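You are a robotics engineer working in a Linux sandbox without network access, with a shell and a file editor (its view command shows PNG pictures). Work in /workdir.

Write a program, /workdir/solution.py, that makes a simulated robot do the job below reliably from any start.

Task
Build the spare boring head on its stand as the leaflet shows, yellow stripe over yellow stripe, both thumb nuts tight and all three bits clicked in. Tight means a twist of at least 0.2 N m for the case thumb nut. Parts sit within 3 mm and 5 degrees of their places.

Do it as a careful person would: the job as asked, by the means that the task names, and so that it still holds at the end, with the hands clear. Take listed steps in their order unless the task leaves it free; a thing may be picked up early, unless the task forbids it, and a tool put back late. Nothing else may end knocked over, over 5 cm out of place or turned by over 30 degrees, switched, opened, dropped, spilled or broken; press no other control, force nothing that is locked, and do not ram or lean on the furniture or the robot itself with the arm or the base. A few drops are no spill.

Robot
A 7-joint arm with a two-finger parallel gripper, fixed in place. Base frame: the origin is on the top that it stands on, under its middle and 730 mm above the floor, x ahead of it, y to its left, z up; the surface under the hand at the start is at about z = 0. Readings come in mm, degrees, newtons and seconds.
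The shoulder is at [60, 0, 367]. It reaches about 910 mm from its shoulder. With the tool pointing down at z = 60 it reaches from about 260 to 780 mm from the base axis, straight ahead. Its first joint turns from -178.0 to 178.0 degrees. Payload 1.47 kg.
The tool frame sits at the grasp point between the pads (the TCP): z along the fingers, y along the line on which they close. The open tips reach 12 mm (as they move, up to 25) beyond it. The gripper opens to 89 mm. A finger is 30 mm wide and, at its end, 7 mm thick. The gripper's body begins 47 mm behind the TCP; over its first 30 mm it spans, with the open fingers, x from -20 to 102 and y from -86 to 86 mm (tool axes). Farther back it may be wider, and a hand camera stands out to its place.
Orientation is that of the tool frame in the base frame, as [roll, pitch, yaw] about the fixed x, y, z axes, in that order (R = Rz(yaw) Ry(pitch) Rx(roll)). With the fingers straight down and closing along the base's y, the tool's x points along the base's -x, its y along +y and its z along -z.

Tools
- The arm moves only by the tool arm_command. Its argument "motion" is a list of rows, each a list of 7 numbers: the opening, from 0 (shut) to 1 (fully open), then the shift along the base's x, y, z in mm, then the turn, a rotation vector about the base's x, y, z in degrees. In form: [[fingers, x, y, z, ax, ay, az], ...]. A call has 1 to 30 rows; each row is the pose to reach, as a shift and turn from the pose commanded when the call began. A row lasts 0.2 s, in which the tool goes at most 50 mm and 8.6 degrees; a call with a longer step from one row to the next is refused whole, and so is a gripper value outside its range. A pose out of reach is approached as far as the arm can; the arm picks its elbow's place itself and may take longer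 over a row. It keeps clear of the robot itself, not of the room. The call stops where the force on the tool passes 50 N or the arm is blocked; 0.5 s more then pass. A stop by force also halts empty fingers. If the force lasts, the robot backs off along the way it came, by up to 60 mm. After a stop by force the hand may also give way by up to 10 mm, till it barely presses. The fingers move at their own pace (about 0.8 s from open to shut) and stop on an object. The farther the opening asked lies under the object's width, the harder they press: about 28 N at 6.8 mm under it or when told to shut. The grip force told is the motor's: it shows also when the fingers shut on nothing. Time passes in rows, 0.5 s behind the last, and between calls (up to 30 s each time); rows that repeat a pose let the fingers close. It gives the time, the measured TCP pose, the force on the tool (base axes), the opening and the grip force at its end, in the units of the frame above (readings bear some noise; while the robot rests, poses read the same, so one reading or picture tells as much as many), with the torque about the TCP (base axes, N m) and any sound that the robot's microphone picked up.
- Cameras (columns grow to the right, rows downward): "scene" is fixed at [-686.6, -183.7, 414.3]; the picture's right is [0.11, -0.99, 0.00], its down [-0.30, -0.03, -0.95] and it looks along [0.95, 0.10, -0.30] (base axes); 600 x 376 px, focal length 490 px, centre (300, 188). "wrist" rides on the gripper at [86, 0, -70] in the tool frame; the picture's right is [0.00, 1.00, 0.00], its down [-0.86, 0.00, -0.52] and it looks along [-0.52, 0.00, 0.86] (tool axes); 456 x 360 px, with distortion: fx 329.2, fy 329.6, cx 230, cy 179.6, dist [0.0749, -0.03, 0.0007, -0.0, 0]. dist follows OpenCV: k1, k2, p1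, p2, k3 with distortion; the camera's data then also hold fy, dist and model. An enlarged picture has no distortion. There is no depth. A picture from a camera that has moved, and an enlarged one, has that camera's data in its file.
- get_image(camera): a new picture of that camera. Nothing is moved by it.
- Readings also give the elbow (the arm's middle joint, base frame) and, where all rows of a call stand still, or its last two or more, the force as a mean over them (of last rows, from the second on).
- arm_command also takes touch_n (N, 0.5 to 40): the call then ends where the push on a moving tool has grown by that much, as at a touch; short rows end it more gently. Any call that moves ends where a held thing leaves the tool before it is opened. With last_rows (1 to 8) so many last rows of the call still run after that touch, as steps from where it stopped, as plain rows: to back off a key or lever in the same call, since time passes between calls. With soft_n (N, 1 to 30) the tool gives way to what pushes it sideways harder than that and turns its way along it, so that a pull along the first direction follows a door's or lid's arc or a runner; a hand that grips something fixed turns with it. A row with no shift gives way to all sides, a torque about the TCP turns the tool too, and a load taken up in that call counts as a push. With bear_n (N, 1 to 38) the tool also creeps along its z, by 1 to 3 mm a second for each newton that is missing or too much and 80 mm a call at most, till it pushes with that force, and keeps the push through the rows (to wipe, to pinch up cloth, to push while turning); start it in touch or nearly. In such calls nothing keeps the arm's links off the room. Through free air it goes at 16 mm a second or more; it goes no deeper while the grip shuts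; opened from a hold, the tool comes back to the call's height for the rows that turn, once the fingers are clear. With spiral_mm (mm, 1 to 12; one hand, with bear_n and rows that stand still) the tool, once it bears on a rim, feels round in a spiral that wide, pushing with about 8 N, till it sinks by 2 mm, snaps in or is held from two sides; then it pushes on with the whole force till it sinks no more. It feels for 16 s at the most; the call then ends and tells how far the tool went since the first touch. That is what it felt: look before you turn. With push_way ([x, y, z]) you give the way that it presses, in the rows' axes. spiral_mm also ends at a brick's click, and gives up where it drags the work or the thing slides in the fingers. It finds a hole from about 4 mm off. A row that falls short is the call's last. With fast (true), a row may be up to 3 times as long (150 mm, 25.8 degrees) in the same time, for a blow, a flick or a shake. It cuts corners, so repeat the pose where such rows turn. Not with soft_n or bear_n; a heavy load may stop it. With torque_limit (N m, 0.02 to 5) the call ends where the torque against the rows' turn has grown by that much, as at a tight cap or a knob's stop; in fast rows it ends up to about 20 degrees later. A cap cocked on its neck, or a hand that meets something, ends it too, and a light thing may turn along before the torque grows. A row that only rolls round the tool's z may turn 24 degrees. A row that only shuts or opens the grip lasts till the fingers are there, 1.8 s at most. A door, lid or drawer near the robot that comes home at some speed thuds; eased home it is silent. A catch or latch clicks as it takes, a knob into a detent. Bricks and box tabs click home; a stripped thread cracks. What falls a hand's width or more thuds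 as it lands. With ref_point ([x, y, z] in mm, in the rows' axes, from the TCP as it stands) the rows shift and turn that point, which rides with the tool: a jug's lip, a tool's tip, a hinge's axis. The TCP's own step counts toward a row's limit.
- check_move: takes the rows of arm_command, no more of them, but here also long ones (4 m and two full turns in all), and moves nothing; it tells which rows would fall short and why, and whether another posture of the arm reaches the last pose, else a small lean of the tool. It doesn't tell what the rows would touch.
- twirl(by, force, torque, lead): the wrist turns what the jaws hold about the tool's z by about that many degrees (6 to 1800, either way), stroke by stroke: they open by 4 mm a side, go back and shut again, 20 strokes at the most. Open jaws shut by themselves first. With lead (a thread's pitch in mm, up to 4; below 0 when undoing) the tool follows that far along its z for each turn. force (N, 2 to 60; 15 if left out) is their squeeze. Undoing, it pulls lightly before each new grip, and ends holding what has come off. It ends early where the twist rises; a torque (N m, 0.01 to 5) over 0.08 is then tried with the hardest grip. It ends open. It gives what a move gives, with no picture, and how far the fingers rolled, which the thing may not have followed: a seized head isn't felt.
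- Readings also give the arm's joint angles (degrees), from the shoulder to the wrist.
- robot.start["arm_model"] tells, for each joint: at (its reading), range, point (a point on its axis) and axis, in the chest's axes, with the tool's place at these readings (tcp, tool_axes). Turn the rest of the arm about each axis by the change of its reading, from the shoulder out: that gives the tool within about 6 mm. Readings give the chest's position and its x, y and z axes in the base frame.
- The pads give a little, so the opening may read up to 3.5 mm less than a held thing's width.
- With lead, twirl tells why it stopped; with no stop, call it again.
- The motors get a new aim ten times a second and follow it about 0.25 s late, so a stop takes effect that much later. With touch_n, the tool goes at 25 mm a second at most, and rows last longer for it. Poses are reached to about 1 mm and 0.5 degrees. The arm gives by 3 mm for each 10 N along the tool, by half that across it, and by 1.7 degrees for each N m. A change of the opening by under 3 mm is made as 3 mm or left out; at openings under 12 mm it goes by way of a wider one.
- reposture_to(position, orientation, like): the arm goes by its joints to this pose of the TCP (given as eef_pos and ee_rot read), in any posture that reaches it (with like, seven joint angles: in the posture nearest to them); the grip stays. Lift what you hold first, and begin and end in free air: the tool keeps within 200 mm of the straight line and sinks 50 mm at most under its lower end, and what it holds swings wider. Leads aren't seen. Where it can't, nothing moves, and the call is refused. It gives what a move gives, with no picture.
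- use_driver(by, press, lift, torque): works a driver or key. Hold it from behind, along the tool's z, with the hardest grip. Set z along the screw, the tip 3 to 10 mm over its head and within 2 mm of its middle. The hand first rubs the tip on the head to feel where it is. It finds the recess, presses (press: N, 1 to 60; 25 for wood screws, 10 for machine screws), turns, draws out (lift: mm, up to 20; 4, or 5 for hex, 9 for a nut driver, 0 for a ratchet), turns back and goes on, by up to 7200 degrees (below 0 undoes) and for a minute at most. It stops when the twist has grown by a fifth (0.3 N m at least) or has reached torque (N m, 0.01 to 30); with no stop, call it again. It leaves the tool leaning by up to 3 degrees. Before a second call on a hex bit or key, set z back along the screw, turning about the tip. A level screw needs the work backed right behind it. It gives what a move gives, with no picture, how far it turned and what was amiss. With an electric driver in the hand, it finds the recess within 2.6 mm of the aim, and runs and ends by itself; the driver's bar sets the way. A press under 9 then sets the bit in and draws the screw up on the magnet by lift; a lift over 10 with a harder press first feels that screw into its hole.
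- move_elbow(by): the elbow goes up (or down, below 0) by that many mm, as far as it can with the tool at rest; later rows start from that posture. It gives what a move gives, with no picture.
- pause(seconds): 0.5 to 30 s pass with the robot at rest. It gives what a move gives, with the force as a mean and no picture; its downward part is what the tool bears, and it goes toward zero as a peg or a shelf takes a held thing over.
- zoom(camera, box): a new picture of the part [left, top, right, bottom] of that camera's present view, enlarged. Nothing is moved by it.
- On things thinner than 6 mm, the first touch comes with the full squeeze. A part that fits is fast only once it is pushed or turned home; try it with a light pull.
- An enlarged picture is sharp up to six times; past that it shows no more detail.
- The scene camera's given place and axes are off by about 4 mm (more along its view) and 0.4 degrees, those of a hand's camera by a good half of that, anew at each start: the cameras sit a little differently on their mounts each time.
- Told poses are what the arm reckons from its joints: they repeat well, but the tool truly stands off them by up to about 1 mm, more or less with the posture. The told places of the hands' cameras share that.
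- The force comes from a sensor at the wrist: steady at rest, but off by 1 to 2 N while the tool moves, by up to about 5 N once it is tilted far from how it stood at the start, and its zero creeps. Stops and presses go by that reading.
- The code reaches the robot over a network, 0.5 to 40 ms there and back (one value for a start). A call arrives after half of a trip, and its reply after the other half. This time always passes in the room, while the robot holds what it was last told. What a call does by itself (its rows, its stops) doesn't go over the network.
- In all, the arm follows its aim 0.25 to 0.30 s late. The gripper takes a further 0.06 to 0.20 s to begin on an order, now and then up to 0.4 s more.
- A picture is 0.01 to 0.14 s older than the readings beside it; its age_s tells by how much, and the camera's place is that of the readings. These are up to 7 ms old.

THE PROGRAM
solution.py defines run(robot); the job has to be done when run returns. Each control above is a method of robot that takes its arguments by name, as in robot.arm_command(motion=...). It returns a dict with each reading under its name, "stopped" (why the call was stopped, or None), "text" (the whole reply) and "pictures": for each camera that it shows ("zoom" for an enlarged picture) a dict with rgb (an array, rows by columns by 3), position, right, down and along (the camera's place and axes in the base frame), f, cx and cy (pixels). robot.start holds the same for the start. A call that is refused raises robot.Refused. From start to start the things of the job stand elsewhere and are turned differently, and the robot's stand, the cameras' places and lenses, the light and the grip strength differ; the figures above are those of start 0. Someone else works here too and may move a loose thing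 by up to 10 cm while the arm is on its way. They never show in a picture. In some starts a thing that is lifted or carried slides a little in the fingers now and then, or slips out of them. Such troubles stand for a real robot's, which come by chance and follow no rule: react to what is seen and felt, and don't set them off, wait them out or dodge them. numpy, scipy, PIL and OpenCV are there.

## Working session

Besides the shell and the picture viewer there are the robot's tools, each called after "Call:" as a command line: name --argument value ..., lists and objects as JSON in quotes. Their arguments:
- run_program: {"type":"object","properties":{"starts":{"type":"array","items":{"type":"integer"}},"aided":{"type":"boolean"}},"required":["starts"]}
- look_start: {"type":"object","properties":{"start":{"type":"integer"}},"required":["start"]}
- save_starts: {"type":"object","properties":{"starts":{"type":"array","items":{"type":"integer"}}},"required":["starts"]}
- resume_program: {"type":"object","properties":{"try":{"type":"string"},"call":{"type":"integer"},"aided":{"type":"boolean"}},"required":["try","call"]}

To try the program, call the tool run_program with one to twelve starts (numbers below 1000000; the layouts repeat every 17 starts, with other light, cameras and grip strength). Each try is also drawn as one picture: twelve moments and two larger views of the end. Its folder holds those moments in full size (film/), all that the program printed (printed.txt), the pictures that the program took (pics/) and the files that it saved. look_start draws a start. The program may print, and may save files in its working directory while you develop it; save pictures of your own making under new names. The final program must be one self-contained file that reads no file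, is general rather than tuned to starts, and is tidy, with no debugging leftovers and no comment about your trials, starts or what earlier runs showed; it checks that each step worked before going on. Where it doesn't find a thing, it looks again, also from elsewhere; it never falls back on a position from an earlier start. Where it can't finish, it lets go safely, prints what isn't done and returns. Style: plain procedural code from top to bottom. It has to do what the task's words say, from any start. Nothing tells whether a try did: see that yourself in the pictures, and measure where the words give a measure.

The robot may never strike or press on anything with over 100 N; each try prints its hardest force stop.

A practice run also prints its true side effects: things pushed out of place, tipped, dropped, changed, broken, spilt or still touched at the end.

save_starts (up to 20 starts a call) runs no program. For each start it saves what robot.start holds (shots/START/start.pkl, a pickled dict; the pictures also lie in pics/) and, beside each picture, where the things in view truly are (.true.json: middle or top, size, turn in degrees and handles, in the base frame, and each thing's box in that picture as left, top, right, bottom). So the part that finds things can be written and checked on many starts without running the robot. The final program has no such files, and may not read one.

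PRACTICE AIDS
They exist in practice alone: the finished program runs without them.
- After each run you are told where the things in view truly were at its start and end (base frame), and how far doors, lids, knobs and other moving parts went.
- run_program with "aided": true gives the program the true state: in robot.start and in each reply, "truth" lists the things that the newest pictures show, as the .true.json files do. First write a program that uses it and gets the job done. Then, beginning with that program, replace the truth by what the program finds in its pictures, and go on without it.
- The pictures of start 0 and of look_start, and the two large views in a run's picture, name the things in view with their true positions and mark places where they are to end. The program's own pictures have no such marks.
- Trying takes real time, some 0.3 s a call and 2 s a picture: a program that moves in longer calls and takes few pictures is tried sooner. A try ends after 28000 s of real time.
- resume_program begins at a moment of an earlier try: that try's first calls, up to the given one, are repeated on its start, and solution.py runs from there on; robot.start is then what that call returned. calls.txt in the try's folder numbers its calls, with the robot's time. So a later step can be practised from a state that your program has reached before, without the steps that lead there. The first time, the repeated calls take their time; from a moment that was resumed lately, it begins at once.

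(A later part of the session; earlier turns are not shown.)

```bash
cd /workdir && cat src/d_vision.py src/e_room.py
```

```text
# ---------------------------------------------------------------- pictures

LENS_PLACE = np.array([85.6, 0.0, -70.6])
LENS_AXES = np.array([[0.0, 1.0, 0.0], [-0.856, 0.0, -0.517], [-0.517, 0.0, 0.856]])


def fingertip(width):
    """How far the fingertips reach beyond the TCP at an opening."""
    return np.sqrt(55.0 ** 2 - (width / 2 - 9.0) ** 2) - 30.0


def camera_of(view):
    """Place and axes (right, down, along) of a view's camera, with the mount's error taken out."""
    error = W["mount error"]
    if view.get("error") is not error:
        view["error"], view["camera"] = error, (view["place"] + error[:3] @ view["axes"], turn(error[3:]) @ view["axes"])
    return view["camera"]


def project(view, points):
    place, axes = camera_of(view)
    local = (points - place) @ axes.T
    return local[..., :2] / np.maximum(local[..., 2:], 1.0) * view["f"] + view["centre"]


def on_level(view, pixels, height):
    """The points at a height that these pixels show."""
    place, axes = camera_of(view)
    rays = np.concatenate([(pixels - view["centre"]) / view["f"], np.ones_like(pixels[..., :1])], -1) @ axes
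    return place + rays * ((height - place[2]) / np.minimum(rays[..., 2], -0.02))[..., None]


def sample(image, pixels, smooth=True):
    if not pixels.size:
        return np.zeros(pixels.shape[:-1] + image.shape[2:], image.dtype)
    grid = np.asarray(pixels, np.float32).reshape(-1, pixels.shape[-2], 2)
    values = cv2.remap(image, grid, None, cv2.INTER_LINEAR if smooth else cv2.INTER_NEAREST)
    return values.reshape(pixels.shape[:-1] + image.shape[2:])


def shows(view, points):
    """Which points lie in a view's picture and not behind a finger."""
    return sample(view["open"], project(view, np.atleast_2d(points)), False) > 0


def make_view(rgb, picture, f, centre, width):
    axes = Rotation.from_matrix([picture["right"], picture["down"], picture["along"]]).as_matrix()
    view = dict(rgb=rgb, place=np.array(picture["position"], float), axes=axes, f=f, centre=np.array(centre) - 0.5)
    free = np.zeros(rgb.shape[:2], np.uint8)
    free[2:-2, 2:-2] = 1
    tip, half = fingertip(width), width / 2
    for side in (-1, 1):
        corners = [(x, side * y, z) for x in (-16, 16)
                   for y, z in ((half + 1.2, tip + 1), (half + 9, tip + 1), (half + 1.2, tip - 66), (half + 40, tip - 66))]
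        local = (np.array(corners) - LENS_PLACE - W["mount error"][:3] @ LENS_AXES) @ LENS_AXES.T
        pixels = local[:, :2] / local[:, 2:] * f + view["centre"]
        cv2.fillConvexPoly(free, cv2.convexHull(pixels.round().astype(np.int32)), 0)
    view["open"] = free
    return view


def join_tiles(pictures, width):
    """One sharp view out of enlarged pictures of the same moment."""
    f, centre, size = 658.0, np.array([448.0, 350.0]), (890, 704)
    grid = np.stack(np.meshgrid(np.arange(size[0]), np.arange(size[1])), -1) + 0.5 - centre
    total, weight = np.zeros((size[1], size[0], 3), np.float32), np.zeros((size[1], size[0]), np.float32)
    for tile in pictures:
        pixels = (grid * tile["f"] / f + [tile["cx"] - 0.5, tile["cy"] - 0.5]).astype(np.float32)
        margin = np.minimum(pixels, np.array(tile["rgb"].shape[1::-1]) - 1 - pixels).min(-1).clip(0, 30)
        total += margin[..., None] * cv2.remap(tile["rgb"], pixels, None, cv2.INTER_CUBIC)
        weight += margin
    view = make_view((total / np.maximum(weight, 1e-6)[..., None]).round().astype(np.uint8), pictures[0], f, centre, width)
    view["open"] &= cv2.erode((weight > 0).astype(np.uint8), np.ones((5, 5)))
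    return view


def wide_view():
    boxes = [[x, y, x + 238, y + 188] for x in (0, 218) for y in (0, 172)]
    tiles = [W["robot"].zoom(camera="wrist", box=part)["pictures"]["zoom"] for part in boxes]
    return join_tiles(tiles, W["now"]["grip_width"])


def close_view(point, radius):
    """An enlarged view of all that lies within radius of a point."""
    p, rot = measured_pose()
    local = LENS_AXES @ (rot.T @ (point - p) - LENS_PLACE)
    centre = local[:2] / max(local[2], 1.0) * 335.0 + [230.0, 180.0]
    half = np.clip(335.0 * radius / max(local[2], 1.0), 30.0, 170.0) * np.array([456.0 / 360.0, 1.0])
    centre = np.clip(centre, half, [456.0, 360.0] - half)
    tile = W["robot"].zoom(camera="wrist", box=np.r_[centre - half, centre + half].round().tolist())["pictures"]["zoom"]
    return make_view(tile["rgb"], tile, tile["f"], [tile["cx"], tile["cy"]], W["now"]["grip_width"])


def coarser(view, point):
    """The view with pixels about 0.6 mm wide at a point, unless they are wider already."""
    scale = pixel_size(view, point) / 0.6
    if scale > 0.6:
        return view
    if "coarse" not in view:
        rgb, free = (cv2.resize(view[key], None, fx=scale, fy=scale, interpolation=cv2.INTER_AREA) for key in ("rgb", "open"))
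        view["coarse"] = dict(rgb=rgb, open=free, place=view["place"], axes=view["axes"], f=view["f"] * scale,
                              centre=(view["centre"] + 0.5) * scale - 0.5)
    return view["coarse"]


def tints(rgb):
    """Brightness, redness and yellowness on a log scale, the last two against the bench's colour."""
    r, g, b = np.moveaxis(np.log(np.asarray(rgb, np.float32) + 6.0), -1, 0)
    return (r + g + b) / 3, r - g - W["bench tint"][0], g - b - W["bench tint"][1]


# ---------------------------------------------------------------- fitting models to edges

def softened(view):
    if "soft" not in view:
        view["soft"] = cv2.GaussianBlur(view["rgb"].astype(np.float32), (0, 0), 0.8)
    return view["soft"]


def find_edges(view, points, tangents, reach):
    """Looks across each model edge for the picture's edge: how far off it is (px), how strong, and the normals."""
    pixels = project(view, points)
    way = unit(project(view, points + 0.1 * tangents) - pixels)
    normals = way[:, ::-1] * [-1, 1]
    steps = np.arange(-np.ceil(2 * reach) - 3, np.ceil(2 * reach) + 4) * 0.5
    across = pixels[:, None] + steps[:, None] * normals[:, None]
    profile = sum(sample(softened(view), across + shift * way[:, None]) for shift in (-1.0, 0.0, 1.0)) / 3
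    slope = np.linalg.norm(profile[:, 2:] - profile[:, :-2], axis=-1) / (np.linalg.norm(profile[:, 1:-1], axis=-1) + 60)
    peaks = (slope[:, 1:-1] >= slope[:, :-2]) & (slope[:, 1:-1] > slope[:, 2:])
    merit = peaks * slope[:, 1:-1] / (slope[:, 1:-1] + 0.03) * np.exp(-0.7 * (steps[2:-2] / reach) ** 2)
    rows, best = np.arange(len(points)), merit.argmax(axis=1) + 1
    before, peak, after = (slope[rows, best + k] for k in (-1, 0, 1))
    offset = steps[best + 1] + 0.25 * (after - before) / np.maximum(2 * peak - before - after, 1e-9)
    strength = np.where(merit.max(axis=1) > 0, peak ** 2 / (peak ** 2 + 0.015 ** 2), 0.0)
    return np.clip(offset, -2 * reach, 2 * reach), strength, normals


def visible_edges(item, view, spacing, coarse=False):
    eye = camera_of(view)[0]
    points, tangents = edges_of(item, eye, spacing, coarse)
    keep = shows(view, points) & ~hidden_by(item.get("behind", []), points, eye)
    return points[keep], tangents[keep]


def pixel_size(view, point):
    return np.linalg.norm(point - view["place"]) / view["f"]


def fit(item, views, slack, reach, basis=np.eye(3), mount_slack=None):
    """Moves a thing onto its edges in the views. slack: how far it may be off, as three shifts and three
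    turns about the basis axes; reach: how far to look at first, in mm. With mount_slack the camera's
    mount is fitted too."""
    item = dict(item)
    slack = np.r_[slack, np.zeros(6) if mount_slack is None else mount_slack]
    gone = np.r_[np.zeros(6), W["mount error"]]
    free = slack > 0
    for share in (1.0, 1.0, 0.6, 0.35, 0.2, 0.1, 0.05):
        centre = middle(item)
        rows, misses, weights, scales = [], [], [], []
        for view in views:
            size = pixel_size(view, centre)
            points, tangents = visible_edges(item, view, max(0.7, 2 * size))
            if len(points) < 6:
                continue
            span = max(1.5, 0.3 / size, share * reach / size)
            offset, strength, normals = find_edges(view, points, tangents, span)
            place, axes = camera_of(view)
            local = (points - place) @ axes.T
            pull = np.c_[normals, -(normals * local[:, :2]).sum(1) / local[:, 2]] * view["f"] / local[:, 2:]
            world = pull @ axes
            rows.append(np.hstack([world @ basis, np.radians(np.cross(points - centre, world)) @ basis,
                                   -pull, np.radians(np.cross(local, pull))]))
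            misses.append(offset)
            weights.append(strength / (1.0 + (0.15 / size) ** 2))
            scales.append(np.full(len(points), span / 2.5))
        if not rows:
            break
        rows, misses, weights, scales = (np.concatenate(part) for part in (rows, misses, weights, scales))
        step = np.zeros(12)
        for _ in range(5):
            weight = 0.25 * weights / (1 + ((misses - rows @ step) / scales) ** 2) ** 1.5
            a, stiffness = rows[:, free], 1 / slack[free] ** 2
            step[free] = np.linalg.solve(a.T @ (a * weight[:, None]) + np.diag(stiffness),
                                         a.T @ (weight * misses) - stiffness * gone[free])
        spin = turn(basis @ step[3:6])
        item["pos"], item["rot"] = centre + basis @ step[:3] + spin @ (item["pos"] - centre), spin @ item["rot"]
        gone += step
        W["mount error"] = gone[6:].copy()
    item["match"] = match(item, views)
    return item


def match(item, views):
    """The share of a thing's edges that the views show where they should be."""
    found = total = 0.0
    for view in views:
        size = pixel_size(view, middle(item))
        points, tangents = visible_edges(item, view, max(0.7, 2 * size))
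        if len(points):
            span = max(1.3, 0.45 / size)
            offset, strength, _ = find_edges(view, points, tangents, span)
            found += np.sum(strength * np.exp(-(offset / span) ** 2))
            total += len(points)
    return found / max(total, 25.0)


def edge_maps(view):
    """How clearly each pixel shows an edge that runs in each of eight directions, in percent above the clutter."""
    if "edges" not in view:
        soft = softened(view)
        level = 8 * (np.linalg.norm(soft, axis=-1, keepdims=True) + 60)
        gx, gy = cv2.Sobel(soft, -1, 1, 0) / level, cv2.Sobel(soft, -1, 0, 1) / level
        xx, xy, yy = (gx * gx).sum(-1), (gx * gy).sum(-1), (gy * gy).sum(-1)
        maps = []
        for c, s, _ in (heading(22.5 * k).tolist() for k in range(8)):
            energy = np.maximum(3 * (xx * s * s - 2 * xy * c * s + yy * c * c) - 2 * (xx + yy), 0)
            clear = energy / (energy + 0.014 ** 2)
            maps.append((100 * (clear - 0.6 * cv2.blur(clear, (17, 17))) * view["open"]).astype(np.int8))
        view["edges"] = np.array(maps)
    return view["edges"]


@functools.lru_cache(maxsize=None)
def level_grid(radius, step):
    line = np.arange(-(radius // step), radius // step + 1) * step
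    return np.stack(np.meshgrid(line, line, [0.0]), -1).reshape(-1, 3)


@functools.lru_cache(maxsize=None)
def sketch(kind, slant):
    return edges_of(thing(kind, [0, 0, 0], np.eye(3)), turn([0.0, slant, 0.0]) @ [0.0, 0.0, 450.0], 1.5, True)


def search(item, views, radius):
    """Slides a thing over its top, up to radius each way, to where the views show most of its edges."""
    shifts = level_grid(radius, 1.5)
    centre, total, count = middle(item), np.zeros(len(shifts)), 0
    for view in (coarser(view, centre) for view in views):
        eye = camera_of(view)[0]
        if item["kind"] in SHAPES:
            local = unit((eye - item["pos"]) @ item["rot"])
            rot = item["rot"] @ about_z(bearing_of(local))
            points, tangents = sketch(item["kind"], 3 * round(np.degrees(np.arccos(local[2])) / 3))
            points, tangents = item["pos"] + points @ rot.T, tangents @ rot.T
        else:
            points, tangents = edges_of(item, eye, 1.5)
        pixels = project(view, points)
        keep = (sample(view["open"], pixels, False) > 0) & ~hidden_by(item.get("behind", []), points, eye)
        ways = np.round(bearing_of(project(view, points + tangents) - pixels) / 22.5).astype(int) % 8
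        maps, stride = edge_maps(view), [1, view["open"].shape[1]]
        moves = (project(view, centre + shifts) - project(view, centre)).round().astype(int) @ stride
        index = (ways * maps[0].size + pixels.round().astype(int) @ stride)[keep]
        total += maps.take(index[:, None] + moves, mode="clip").sum(axis=0)
        count += 0.8 * keep.sum() + 0.2 * len(keep)
    return dict(item, pos=item["pos"] + shifts[total.argmax()], match=total.max() / max(count, 1) / 100)


# ---------------------------------------------------------------- finding the large things

MAP_STEP = 4.0
MAP_LINE = np.arange(-900.0, 900.0, MAP_STEP)


def map_points(height):
    x, y = np.meshgrid(MAP_LINE + 200.0, MAP_LINE)
    return np.stack([x, y, np.full_like(x, height)], -1)


def level_map(views, height, things=()):
    """What the views show at a height, past these things, as seen from above: colours, and where there are any."""
    points, solids = map_points(height), ROBOT_BODY + [solid for item in things for solid in solids_of(item)[:3]]
    rgb, steepest = np.zeros(points.shape, np.float32), np.zeros(points.shape[:2])
    for view in views:
        place, axes = camera_of(view)
        rays = unit(points - place)
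        merit = shows(view, points) * (-rays[..., 2] + 0.3 * (rays @ axes[2]))
        better = merit > steepest
        better[better] = ~hidden_by(solids, points[better], place)
        rgb[better] = sample(cv2.blur(view["rgb"], (4, 4)), project(view, points))[better]
        steepest[better] = merit[better]
    return rgb, steepest > 0


def best_places(evidence, allowed, patches, turns, count):
    """Scores, positions and turns at which a pattern of (x, y, length, width, weight) patches fits a map best."""
    found, pivot = [], (len(MAP_LINE) / 2.0,) * 2
    for yaw in turns:
        warp = cv2.getRotationMatrix2D(pivot, float(yaw), 1.0)
        turned = cv2.warpAffine(evidence.astype(np.float32), warp, evidence.shape, borderMode=cv2.BORDER_REPLICATE)
        score = 100.0 * cv2.warpAffine(allowed.astype(np.float32), warp, evidence.shape, flags=cv2.INTER_NEAREST)
        for x, y, length, width, weight in patches:
            mean = cv2.blur(turned, (2 * int(length / MAP_STEP / 2) + 1, 2 * int(width / MAP_STEP / 2) + 1))
            score = score + weight * np.roll(mean, (-round(y / MAP_STEP), -round(x / MAP_STEP)), (0, 1))
        for _ in range(count):
            row, column = np.unravel_index(score.argmax(), score.shape)
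            cell = cv2.invertAffineTransform(warp) @ [column, row, 1.0]
            found.append((score[row, column], np.r_[cell * MAP_STEP + MAP_LINE[0] + [200.0, 0.0], 0.0], yaw))
            score[max(row - 3, 0):row + 4, max(column - 3, 0):column + 4] = -np.inf
    places = []
    for score, pos, yaw in sorted(found, key=lambda place: -place[0]):
        if len(places) < count and all(np.linalg.norm(pos - p) > 10 or abs(wrap(yaw - y)) > 8 for _, p, y in places):
            places.append((score, pos, yaw))
    return places


def slab_patches(length, width):
    """Inside counts for, a band all round against."""
    inner, outer = length * width, (length + 40) * (width + 40)
    return [(0, 0, length, width, 1 + inner / (outer - inner)), (0, 0, length + 40, width + 40, -outer / (outer - inner))]


FLAT = (8, 8, 0, 0, 0, 4)
MOUNT_SLACK = (2.0, 2.0, 3.0, 0.35, 0.35, 0.35)


def settle(slab, views, calibrate=False):
    """Slides and turns a large thing onto its edges, from a rough guess. To calibrate, each view finds it on its own,
    and the camera's mount is set so that they agree."""
    views = [view for view in views if shows(view, middle(slab))[0]]
    groups = [[view] for view in views] if calibrate and views else [views]
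    found = max(([search(dict(slab, rot=about_z(angle) @ slab["rot"]), group, 16.0) for group in groups]
                 for angle in np.arange(-7.5, 8, 1.5)), key=lambda items: sum(item["match"] for item in items))
    if len(found) == 1:
        return fit(found[0], views, FLAT, 3.0)
    pixels = [project(view, middle(item)) for view, item in zip(views, found)]

    def misses(guess):
        W["mount error"] = guess[2:]
        centre = middle(slab) + np.r_[guess[:2], 0.0]
        return np.r_[np.ravel([project(view, centre) - pixel for view, pixel in zip(views, pixels)]), guess[2:] / MOUNT_SLACK]

    guess = optimize.least_squares(misses, np.zeros(8), loss="soft_l1").x
    W["mount error"] = guess[2:]
    slab = dict(found[0], pos=slab["pos"] + np.r_[guess[:2], 0.0])
    for reach in (3.0, 2.0):
        slab = fit(slab, views, FLAT, reach, mount_slack=MOUNT_SLACK)
    return slab


def find_stand(views):
    """Finds the stand by its blue plate and tells by its holes which way round it is. This also calibrates the camera."""
    rgb, seen = level_map(views, 10.0)
    near = seen & (np.linalg.norm(map_points(0.0) - [300.0, 0.0, 0.0], axis=-1) < 330)
    W["bench tint"] = np.zeros(2)
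    W["bench tint"] = np.array([np.median(tint[near]) for tint in tints(rgb)[1:]])
    _, red, yellow = tints(rgb)
    blue = np.where(seen, np.clip((-red - yellow - 0.08) / 0.1, 0, 1), 0.2)
    ways = []
    for _, pos, yaw in best_places(blue, seen, slab_patches(200, 120), range(0, 180, 3), 3):
        for half in (0, 180):
            W["mount error"] = np.zeros(6)
            ways.append((settle(thing("stand", pos, about_z(yaw + half)), views, True), W["mount error"]))
    stand, W["mount error"] = max(ways, key=lambda way: way[0]["match"])
    return stand if stand["match"] > 0.5 else None


def find_leaflet(views):
    """Finds the leaflet behind the stand by the white margin along its foot. Its frame: the middle of the foot,
    y to the front."""
    rgb, seen = level_map(views, 0.0)
    local = (map_points(0.0) - W["stand"]["pos"]) @ W["stand"]["rot"]
    behind = seen & (local[..., 1] < -80) & (local[..., 1] > -340) & (np.abs(local[..., 0]) < 260)
    bright = tints(rgb)[0]
    bright = np.clip(bright, *np.percentile(bright[behind], [25, 90]))
    patches = [(0, -8, 410, 10, 1.0), (0, 8, 410, 10, -1.0), (0, -60, 410, 100, 0.3), (0, 40, 410, 60, -0.3),
               (-232, -8, 36, 10, -0.2), (232, -8, 36, 10, -0.2), (-192, -8, 36, 10, 0.2), (192, -8, 36, 10, 0.2)]
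    places = best_places(bright, behind, patches, bearing_of(W["stand"]["rot"][:, 0]) + np.arange(-30, 31), 4)
    leaflet = max((settle(thing("leaflet", pos, about_z(yaw)), views) for _, pos, yaw in places), key=lambda item: item["match"])
    return leaflet if leaflet["match"] > 0.5 else None


def find_walls(views):
    """Finds the bench's edges, square to the stand, and takes a wall to stand at each unless floor or table shows."""
    rgb, seen = level_map(views, 0.0, W["things"])
    colours = np.stack(tints(rgb), -1) * [0.15, 1.0, 1.0]
    colours[ndimage.binary_dilation(~seen, iterations=2)] = np.nan
    origin, out = W["stand"]["pos"], np.arange(-900.0, 900.0, 2.0)
    W["walls"], W["bench"] = [], []
    for axis in (0, 1):
        normal, lengthwise = W["stand"]["rot"][:, axis], W["stand"]["rot"][:, 1 - axis]
        grid = origin + out[:, None, None] * normal + np.linspace(-0.45, 0.45, 90)[:, None] * BENCH[1 - axis] * lengthwise
        cells = (grid[..., :2] - [200.0, 0.0] - MAP_LINE[0]) / MAP_STEP
        strips = np.ma.masked_invalid(sample(colours, cells, False))
        strips[np.any((cells < 0) | (cells > len(MAP_LINE) - 1), axis=-1)] = np.ma.masked
        changes = np.roll(strips, -4, axis=0) - np.roll(strips, 4, axis=0)
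        sizes = np.linalg.norm(np.ma.median(changes, axis=1).filled(0.0), axis=1)
        sizes = ndimage.uniform_filter1d(np.tanh(sizes / 0.08) * np.clip(changes[..., 0].count(axis=1) / 20, 0, 1), 7)
        span = int(BENCH[axis] / 2)
        low = np.argmax((sizes + np.roll(sizes, -span)) * (out < -200) * (out + BENCH[axis] > 200))
        for side, row in ((-1, low), (1, low + span)):
            edge = side * (out[row] + normal @ origin)
            W["bench"].append((side * normal, edge))
            beyond = strips[np.clip(row + side * np.arange(8, 70), 0, len(out) - 1)]
            no_wall = np.ma.mean((beyond[..., 1] > 0.025) | (beyond[..., 2] < 0.0)) if beyond.count() > 600 else 0.0
            if no_wall < 0.3 and edge - side * normal @ COLUMN > 200:
                W["walls"].append(box(side * normal * (edge + 2996.0), W["stand"]["rot"], [3000.0] * 3))


def on_bench(points, margin=0.0):
    return np.all([points @ normal < edge - margin for normal, edge in W["bench"]], axis=0)


def find_slab(kind, views):
    """Finds a wooden holder by its colour, or the case by its yellow stripe."""
    length, width, top, _ = SLABS[kind]
    rgb, seen = level_map(views, top, [item for item in W["things"] if item["kind"] not in [kind, *SHAPES]])
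    _, red, yellow = tints(rgb)
    seen &= on_bench(map_points(0.0), 5.0)
    if kind == "case":
        colour = seen * (yellow > 0.6) * (red < 0.3) * 1.0
        patches = [(0, 20, 52, 6, 1.0), (0, 4, 150, 20, -1.0), (-56, 20, 40, 6, -0.5), (56, 20, 40, 6, -0.5)]
    else:
        colour = np.where(seen, (red > 0.1) & (yellow > 0.12) & (yellow < 0.65), 0.2)
        patches = slab_patches(length + 4, width + 4)
    places = best_places(colour, seen, patches, range(0, 360 if kind == "case" else 180, 3), 6)
    slab = max((settle(thing(kind, pos, about_z(yaw)), views) for _, pos, yaw in places), key=lambda item: item["match"])
    return slab if slab["match"] > 0.45 else None
```

```bash
cd /workdir && cat src/f_motion.py src/g_grasp.py
```

```text
# ---------------------------------------------------------------- keeping the hand and the arm clear

def finger_points(width):
    """Points all over the two fingers, as (x, y, z, radius) in the tool frame."""
    points = []
    for back in (0, 4, 8, 13, 19, 26, 34, 43):
        inner, outer = width / 2, width / 2 + 7.0 + 0.45 * back
        outline = [(x, y) for x in np.linspace(-15, 15, 9) for y in (inner, outer)]
        outline += [(x, y) for x in (-15, 15) for y in np.linspace(inner, outer, 4 + back // 15)[1:-1]]
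        points += [(x, side * y, fingertip(width) - back, 0.0) for x, y in outline for side in (-1, 1)]
    return np.array(points)


def hand_balls(width, fingers=False):
    """Balls that cover the hand behind the fingers, or with them, and leave a little room."""
    tip, half = fingertip(width), width / 2
    pairs = [(0, half + 20, tip - 58, 25), (0, max(half + 26, 40), -58, 23), (0, 13, -67, 23), (0, 17, -112, 44),
             (0, 12, -150, 46), (-40, 10, -115, 24), (92, 6, -84, 30), (62, 0, -115, 24)]
    if fingers:
        pairs += [(x, half + 4 + 0.22 * back, tip - back, 9 + 0.2 * back) for x in (-8, 8) for back in (7, 20, 36)]
    return np.array([(x, side * y, z, r) for x, y, z, r in pairs for side in (-1, 1)], float)


def held_balls():
    held = W["held"]
    if held is None:
        return np.zeros((0, 4))
    if held["kind"] == "case":
        return np.array([[*at(held, x, y, z), 17] for x in range(-68, 69, 17) for y in (-12, 12) for z in (12, 28)])
    return np.array([[*along(held, h), r + 1] for h, r in SHAPES[held["kind"]]["outside"]])


def obstacles(*without):
    things = [item for item in W["things"] if not any(item is other for other in without)]
    return [solid for item in things for solid in solids_of(item)] + W["walls"] + ROBOT_BODY + [BENCH_TOP]


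def least_gap(centres, radii, solids, enough):
    """For each row of balls, the smallest gap to any of the solids, up to enough."""
    gaps = np.full(len(centres), float(enough))
    hubs = centres.mean(axis=1)
    reach = (np.linalg.norm(centres - hubs[:, None], axis=-1) + radii).max(axis=1)
    for solid in solids:
        rows = gap_to(solid, hubs) - reach < gaps
        if rows.any():
            gaps[rows] = np.minimum(gaps[rows], (gap_to(solid, centres[rows]) - radii).min(axis=1))
    return gaps


def tool_gap(p, rot, balls, solids, enough=30.0):
    return least_gap(p[:, None] + balls[:, :3] @ rot.transpose(0, 2, 1), balls[:, 3], solids, enough)


def arm_gap(q, solids, enough=30.0):
    tcp, tool, pivots, _ = forward(q)
    elbow, wrist = pivots[:, 3], pivots[:, 5]
    centres = [elbow + share * (wrist - elbow) for share in (0.0, 0.25, 0.5, 0.75, 1.0)]
    centres += [tcp - back * tool[:, :, 2] for back in (245.0, 195.0)]
    solids = [solid for solid in solids if solid is not ROBOT_COLUMN]
    return least_gap(np.stack(centres, 1), np.array([85, 95, 85, 70, 68, 58, 50.0]), solids, enough)


def postures(p, rot, solids, steps=()):
    """Joint angles for rows of poses, and which of them will do, also for going straight on by each of the steps.
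    The elbow is up, or else, with the fingers down near the column, aside."""
    p, rot = np.atleast_2d(p), np.reshape(rot, (-1, 3, 3))
    q, good = np.zeros((len(p), 7)), np.zeros(len(p), bool)
    cramped = (np.linalg.norm((p - COLUMN)[:, :2], axis=1) < 330) & (rot[:, 2, 2] < -0.9)
    for side in (0, 1, -1):
        rows = np.flatnonzero(~good & ((side == 0) | cramped))
        if len(rows):
            found, _ = inverse(p[rows], rot[rows], first_guess(p[rows], rot[rows], side), 1 if side else 2)
            found[:, ::2] = wrap(found[:, ::2])
            found, fine = inverse(p[rows], rot[rows], found, 1 if side else 2)
            fine &= (np.abs(found[:, [1, 5]]).max(axis=1) > 14.0) & (np.abs(found[:, 4]) < 120.0)
            fine &= (arm_gap(found, solids) > 0) & ~balked_at(found)
            for step in steps:
                beyond, reached = inverse((p + step)[rows], rot[rows], found, None)
                fine &= reached & (arm_gap(beyond, solids) > 0)
            q[rows], good[rows] = found, fine
    return q, good


def balked_at(q):
    """Which postures are like one that the arm could not be brought to."""
    return (np.abs(q[:, None] - np.reshape(W["balked"], (-1, 7))).max(axis=-1) < 12.0).any(axis=1)


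def body_gap(q, solids, width=None):
    """The smallest gap that the arm, the hand and what it holds leave at each row of joint angles."""
    tcp, tool, _, _ = forward(q)
    balls = np.vstack([hand_balls(width or W["now"]["grip_width"], True), held_balls()])
    return np.minimum(tool_gap(tcp, tool, balls, solids), arm_gap(q, solids))


# ---------------------------------------------------------------- moving

def note(reply):
    W["now"] = reply
    W["heard"] += " ".join(line for line in reply["text"].splitlines() if line.startswith("heard"))
    return reply


def measured_pose():
    return np.array(W["now"]["eef_pos"]), Rotation.from_euler("xyz", W["now"]["ee_rot"], degrees=True).as_matrix()


def joints():
    return np.array(W["now"]["joint angles"])


def felt():
    """The force on the tool beyond what it bore in free air."""
    mean = re.search(r"mean force: \[(.*?)\]", W["now"]["text"])
    return np.array(mean.group(1).split(",") if mean else W["now"]["ft_force"], float) - W["free force"]


def tare():
    W["free force"] = W["free force"] + felt()


def opening_of(width):
    """The gripper's value for a width; for None, the one that leaves the fingers as they are."""
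    if width is not None:
        W["shut"] = width == 0
    elif W["shut"]:
        width = 0.0
    return float(np.clip((W["now"]["grip_width"] if width is None else width) / W["full width"], 0.0, 1.0))


def command(rows, **options):
    return note(W["robot"].arm_command(motion=np.asarray(rows, float).tolist(), **options))


def move(p=None, rot=None, width=None, pace=35.0, rest=1, **options):
    """A short straight move. Tells whether it ran to its end."""
    start, start_rot = W["aim"]
    p, rot = start if p is None else p, start_rot if rot is None else rot
    step = np.r_[p - start, turn_of(rot @ start_rot.T)]
    count = int(np.clip(np.ceil(max(np.linalg.norm(step[:3]) / pace, np.linalg.norm(step[3:]) / 7.0)), 1, 30 - rest))
    shares = np.minimum(np.arange(1, count + rest + 1) / count, 1.0)
    reply = command(np.c_[np.full(len(shares), opening_of(width)), shares[:, None] * step], **options)
    if reply["stopped"] and "as much as was asked" in reply["text"]:
        way = unit(step[:3])
        W["aim"] = start + way * (way @ (measured_pose()[0] - start)), measured_pose()[1]
    else:
        W["aim"] = measured_pose() if reply["stopped"] else (p, rot)
    return not reply["stopped"]


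def shift(step, **options):
    return move(W["aim"][0] + step, **options)


def set_fingers(width):
    move(width=width, rest=1)


def relax():
    """Gives way until the tool bears no load."""
    for _ in range(6):
        if np.linalg.norm(felt()) < 1.6:
            break
        shift(felt() * 0.33 + 0.15 * felt()[2] * outward(), rest=2)
    W["aim"] = measured_pose()


def outward():
    """The way in which the tool creeps when it presses down."""
    return unit((W["aim"][0] - COLUMN) * [1, 1, 0])


def swing(q, pose=None, splits=2):
    """Goes by the joints to a posture. Tells whether it got there."""
    p, rot = pose or [part[0] for part in forward(q)[:2]]
    try:
        reply = note(W["robot"].reposture_to(position=p.tolist(), like=q.tolist(),
                                             orientation=Rotation.from_matrix(rot).as_euler("xyz", degrees=True).tolist()))
    except W["robot"].Refused:
        return splits > 0 and swing((joints() + q) / 2, None, splits - 1) and swing(q, pose, splits - 1)
    W["aim"] = measured_pose() if reply["stopped"] else (p, rot)
    return not reply["stopped"]


def tucked(azimuth, radius, roll):
    """The posture with the hand high up and close to the column."""
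    return np.r_[azimuth, postures(COLUMN + [radius, 0.0, 450.0], pointing_down(0.0), [])[0][0, 1:6], roll]


def ways_out(q):
    """Ways, as lists of postures, from a posture up into free air."""
    p, rot = (part[0] for part in forward(q)[:2])
    lift = max(245.0 - p[2], 50.0)
    inward = unit((COLUMN - p) * [1, 1, 0])
    steps = np.array([0.6 * lift * UP, lift * UP, lift * -rot[:, 2] + 60 * inward, (lift + 110) * UP])
    raised, good = inverse(p + steps, [rot] * len(steps), q, None)
    ways = [[]] + [[posture] for posture in raised[good]]
    return ways + [way + [high] for high in [tucked(q[0], radius, q[6]) for radius in (240, 330, 420)] for way in ways]


def route_to(goal, solids):
    """The shortest of the ways to a posture that keeps well clear of everything, or at least clear; else None."""
    here, backs = joints(), ways_out(goal)
    routes = [np.array([here] + out + back[::-1] + [goal]) for out in ways_out(here) for back in backs]
    routes.sort(key=lambda route: (np.abs(np.diff(route, axis=0)).max(axis=1) + 25).sum())
    end_gaps, ends = body_gap(np.array([here, goal]), solids), forward(np.array([here, goal]))[0]

    @functools.lru_cache(maxsize=None)
    def gaps_between(a, b):
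        q = np.linspace(a, b, int(np.abs(np.subtract(a, b)).max() / 2.5) + 6)
        return body_gap(q, solids), np.linalg.norm(forward(q)[0][:, None] - ends, axis=-1)

    for room, route in itertools.product((22.0, 10.0, 2.0), routes):
        legs = (gaps_between(tuple(a), tuple(b)) for a, b in zip(route[:-1], route[1:]))
        if all(np.all(gaps >= np.minimum((end_gaps - 3 + away * room / 180).min(axis=1), room)) for gaps, away in legs):
            return route[1:]
    return None


def travel(p, rot, then=None):
    """Takes the hand through free air to a pose, in a posture from which it can go straight on to the point then.
    Tells whether it got there."""
    solids, then = obstacles(), p if then is None else then
    for _ in range(2):
        final, good = postures(then, rot, solids, [p - then])
        if not good[0]:
            break
        route = route_to(inverse(p, rot, final, None)[0][0], solids)
        if route is not None and all(swing(q) for q in route[:-1]) and swing(route[-1], (p, rot)):
            return True
        if W["held"] and not holding():
            break
        W["balked"].append(final[0])
    return False


# ---------------------------------------------------------------- choosing how to hold a thing
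# A grip is (lean, height, side, depth): the fingers lean by that much against the thing's axis and take it at a
# height on it, which then lies side mm off the pads' middle and depth mm behind their tips.
# With a lean of ENDWISE, either way, they take it by its two ends instead.
# HOLDS gives each thing's width, the stretch of that width, and the heights and depths of its straight grips.

HOLDS = {"pin": (8.0, (1.5, 26.5), [(23, 6)]),
         "bush": (19.0, (9.0, 17.6), [(15.5, 4.5)]),
         "drive spindle": (15.0, (34.0, 67.0), [(57, 10), (62, 6)]),
         "side spindle": (15.0, (25.0, 58.0), [(48, 10), (53, 6)]),
         "bearing": (21.0, (0.5, 11.5), [(8.0, 4.5)]),
         "case": (48.0, (22.0, 40.0), [(32, 12)]),
         "nut": (26.0, (5.0, 18.0), [(12, 6), (15, 4.5)]),
         "drill": (10.0, (12.0, 32.0), [(30, 5)]),
         "cup bit": (35.0, (45.0, 54.0), [(49.5, 6)])}
SPINS = np.arange(0.0, 360.0, 7.5)
ENDWISE = 270
LEANS = [0, 180] + [sign * lean for lean in [*range(10, 176, 5), ENDWISE] for sign in (1, -1)]
HOVER = 70.0


def width_of(kind, grip):
    return SHAPES[kind]["length"] if abs(grip[0]) == ENDWISE else HOLDS[kind][0]


def tool_poses(item, grip, spins):
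    """Where the tool stands when it holds a thing with a grip, for each spin about the thing's axis. The case can only
    be taken at 0 or 180 degrees; what a spin differs from these is a roll about its length."""
    lean, height, side, depth = grip
    rolls = wrap(2 * np.asarray(spins)) / 2 * (item["kind"] == "case")
    rot = item["rot"] @ turn(np.outer(rolls, [1, 0, 0])) @ turn(np.outer(spins - rolls, UP))
    rot = rot @ (turn([lean, 0.0, 0.0]) if abs(lean) == ENDWISE else pointing_down(0.0, lean))
    return along(item, height) - rot @ [side, 0.0, fingertip(width_of(item["kind"], grip)) - depth], rot


@functools.lru_cache(maxsize=None)
def grips_for(kind, lean):
    """The grips of a kind of thing at a lean, and what each costs: the less of it the pads cover, the more."""
    width, (low, high), straight = HOLDS[kind]
    if lean == 0:
        rows = [(rank + abs(side) / 5, 0, height, side, depth) for rank, (height, depth) in enumerate(straight)
                for side in (0, 4, -4, 8, -8, 11.5, -11.5)]
        return np.array(rows, float)[:, 1:], np.array(rows)[:, 0]
    if abs(lean) == ENDWISE:
        grips = np.array([(lean, SHAPES[kind]["length"] / 2, side, depth) for side in (0, 6, -6, 11.5, -11.5)
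                          for depth in (2.4, 7.5) if kind in ("pin", "bush", "bearing", "nut")]).reshape(-1, 4)
        return grips, 16 + np.abs(grips[:, 2]) / 5 - grips[:, 3] / 3
    side, depth = (part.ravel() for part in np.meshgrid(np.arange(-26.0, 26.1, 1.0), np.arange(-10.0, 12.1, 0.75)))
    cosine, sine, _ = heading(lean)
    line = np.linspace(low - high, high - low, 60) / 2
    x, back = side[:, None] + line * sine, depth[:, None] + line * cosine
    inside = np.clip(np.minimum(15 - np.abs(x), back) / 3.0, 0, 1)
    covered = inside.mean(axis=1) * (high - low)
    keep = (covered > 2.2) & (inside.max(axis=1) > 0.6)
    if "spindle" in kind:
        gear = np.array([(across, (low - high) / 2 - down) for across in np.linspace(-12.6, 12.6, 7) for down in (0, 11)])
        gear = gear @ [[cosine, -sine], [sine, cosine]]
        keep &= np.maximum(np.abs(side[:, None] + gear[:, 0]) - 15, -depth[:, None] - gear[:, 1]).min(axis=1) > 2.0
    grips = np.c_[np.full(len(side), lean), np.full(len(side), (low + high) / 2), side, depth]
    return grips[keep], (2.5 + abs(lean) / 14 + 16 / np.maximum(covered, 0.1) + np.abs(side) / 12)[keep]


def spins_of(item):
    if item["kind"] == "case":
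        return np.add.outer([0.0, 180.0], [0.0] if "travel" in item else np.arange(-18.0, 19.0, 6.0)).ravel()
    return np.array(item.get("spins", SPINS))


def upright_enough(rot):
    return (rot[:, 2, 2] < -0.42) & (np.abs(rot[:, 2, 1]) < 0.55)


def tip_heights(item, grips):
    """How high above the thing's lowest point the fingertips can stay with each of these grips of one lean."""
    rot = tool_poses(item, grips[0], spins_of(item))[1]
    x, y, z = rot[upright_enough(rot), 2].T
    tips = np.outer(grips[:, 3], z) - np.outer(grips[:, 2], x) - 15 * np.abs(x) - (width_of(item["kind"], grips[0]) / 2 + 10) * np.abs(y)
    heights, radii = SHAPES[item["kind"]]["outside"].T if item["kind"] in SHAPES else (0.0, 0.0)
    axis = item["rot"][:, 2]
    lowest = np.min(heights * axis[2] - radii * np.hypot(*axis[:2]))
    return tips.max(axis=1, initial=-np.inf) + grips[:, 1] * axis[2] - lowest


def rate_poses(p, rot, widths, solids, ways, least):
    """What each pose of the tool costs; infinite where the hand or the arm has no room, there or at the end of one
    of the ways (steps in the base frame) that lead off from it. A top that the fingers come down on may be nearer
    to them than a side."""
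    costs = np.full(len(p), np.inf)
    rows = np.flatnonzero(upright_enough(rot))
    ways = [np.broadcast_to(way, p.shape) for way in ways]
    if len(rows):
        room = tool_gap(p[rows], rot[rows], hand_balls(max(widths)), solids, 15.0)
        rows, room = rows[room > 0], room[room > 0]
    fingers, gaps = np.vstack([finger_points(width) for width in widths]), np.full(len(rows), 8.0)
    for step in [0 * p] + [length * unit(way) for way in ways for length in (6.0, 16.0, 35.0)]:
        if len(rows):
            gaps = np.minimum(gaps, tool_gap((p + step)[rows] + 1.5 * UP, rot[rows], fingers, solids[:-1], 8.0))
            keep = (gaps > least) & ((p[rows, 2:] + rot[rows, 2] @ fingers[:, :3].T).min(axis=1) > 0.3)
            rows, room, gaps = rows[keep], room[keep], gaps[keep]
    if len(rows):
        q, good = postures(p[rows], rot[rows], solids, [way[rows] for way in ways])
        room = np.minimum(room, arm_gap(q, solids, 15.0))
        for way in ways:
            good &= tool_gap(p[rows] + way[rows], rot[rows], hand_balls(max(widths), True), solids) > 0
        strain = np.maximum(np.abs(q[:, 6]) - 120, 0) / 40 + np.abs(q[:, 4]) / 90 + np.abs(q[:, 6]) / 400
        tight = 9 / (gaps + 1.2 - least) + 6 / (np.maximum(room, 0) + 2)
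        costs[rows] = np.where(good & (room > 0), tight + strain + 15 * np.abs(rot[rows, 2, 1]), np.inf)
    return costs


def rate_taking(item, grip, solids, least):
    """The least cost of taking a thing with a grip, with the spin and the opening for it."""
    spins, width = spins_of(item), width_of(item["kind"], grip)
    p, rot = tool_poses(item, grip, spins)
    for spare in (10.0, 5.0):
        costs = rate_poses(p, rot, [width, width + spare], solids, [-HOVER * rot[:, :, 2], 50 * UP], least)
        if np.isfinite(costs.min()):
            break
    return costs.min() + 2 * (spare < 10), spins[costs.argmin()], width + spare


def rate_placing(goal, grip, solids):
    """The least cost of setting a thing at a goal with a grip, with the spin for it."""
    spins, width = spins_of(goal), width_of(goal["kind"], grip)
    p, rot = tool_poses(goal, grip, spins)
    costs = rate_poses(p, rot, [width, width + 5.0], solids, [-45 * rot[:, :, 2], (goal["travel"] + 30) * UP], 1.2)
    return costs.min(), spins[costs.argmin()]


def choices(item, goals, leans):
    """Promising grips with their goals, cheapest first. A goal's "drop" is how far above it the thing may be let go."""
    found = []
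    for lean in leans:
        grips, costs = grips_for(item["kind"], lean)
        if not len(grips):
            continue
        free = (tip_heights(item, grips) > 0.6) | item.get("sunk", False)
        for goal in goals:
            drops = np.maximum(goal.get("tips", 0.8) - tip_heights(goal, grips), 0)
            total = np.where(free & (drops <= goal["drop"]), costs + 5 * drops / max(goal["drop"], 1), np.inf)
            total[(grips[:, 2] != 0) & ("spins" in goal)] = np.inf
            for _ in range(14):
                k = total.argmin()
                if np.isfinite(total[k]):
                    found.append((total[k], grips[k], dict(goal, pos=goal["pos"] + drops[k] * UP)))
                total[np.linalg.norm((grips - grips[k]) * [0, 1, 1, 0.6], axis=1) < 3.0] = np.inf
    return sorted(found, key=lambda choice: choice[0])


def plan_move(item, goals, leans, least):
    """The best way to take a thing and set it at one of the goals, or None."""
    solids, best, takings = obstacles(item), None, {}
    for cost, grip, goal in choices(item, goals, leans):
        if best and cost + 3.2 > best["cost"]:
            break
        if grip.tobytes() not in takings:
            takings[grip.tobytes()] = rate_taking(item, grip, solids, least)
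        taking, take, opening = takings[grip.tobytes()]
        if cost + taking + 1.5 < (best["cost"] if best else np.inf):
            placing, put = rate_placing(goal, grip, solids)
            if cost + taking + placing < (best["cost"] if best else np.inf):
                best = dict(cost=cost + taking + placing, item=item, grip=grip, take=take, opening=opening, goal=goal, put=put)
    return best


def free_spots(item, count=4):
    """Places on the bench with much room round them, in easy reach."""
    spots = np.array([COLUMN + r * heading(a) for r in range(300, 600, 35) for a in range(-100, 101, 5)])
    solids = obstacles(item)[:-1]
    room = np.min([gap_to(solid, spots + height * UP) for solid in solids for height in (10, 120)], axis=0)
    merit = np.minimum(room, 150) - 0.15 * np.abs(np.linalg.norm(spots - COLUMN, axis=1) - 430)
    merit -= 0.02 * np.linalg.norm(spots - W["stand"]["pos"], axis=1) + 1000 * ~on_bench(spots, 90.0)
    chosen = []
    for _ in range(count):
        chosen.append(spots[merit.argmax()])
        merit[np.linalg.norm(spots - chosen[-1], axis=1) < 80] -= 1000
    return chosen


def bench_goals(item, tilt):
    """Poses on free parts of the bench in which a thing could be set down with its axis at a tilt."""
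    kind, spots = item["kind"], free_spots(item)
    if kind == "case":
        return [dict(thing(kind, spot, about_z(bearing_of(spot - COLUMN))), travel=0.0, drop=0.0) for spot in spots]
    drop = 12.0 if tilt % 180 else 5.0 if kind in ("bush", "nut", "bearing") else 0.0
    return [dict(resting(kind, tilt, bearing_of(spot - COLUMN) + yaw, spot), travel=0.0, drop=drop)
            for yaw in ((180, 135, -135, 90, -90) if tilt % 180 else (0,)) for spot in spots]


def plan_forward(item, seat, least):
    """Into its seat if that can be done, be it only a little way; else upright onto the bench for a better grip."""
    kind = item["kind"]
    plan = plan_move(item, [seat], [0] if kind in ("bearing", "nut", "bush") else LEANS, least)
    if not plan and kind in ("pin", "drill"):
        short = seat["travel"] - (4.5 if kind == "pin" else 8.0)
        started = dict(seat, pos=seat["pos"] + short * UP, travel=seat["travel"] - short, tips=-2.0)
        plan = plan_move(item, [started], LEANS, least)
    if not plan and kind != "cup bit":
        plan = plan_move(item, bench_goals(item, 0.0), LEANS, least)
    return plan


def plan_next_move(item, seat, least):
    """Forward if that can be done; else onto its side where it can go on from, or upside down into the open."""
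    plan = plan_forward(item, seat, least)
    if not plan and item["kind"] in SHAPES:
        goals = (goal for goal in bench_goals(item, SHAPES[item["kind"]]["lies"]) if plan_forward(goal, seat, 1.2))
        plan = plan_move(item, list(itertools.islice(goals, 3)), LEANS, least)
    if not plan and item["rot"][2, 2] < -0.99:
        plan = plan_move(item, bench_goals(item, 180.0), LEANS, least)
    return plan
```

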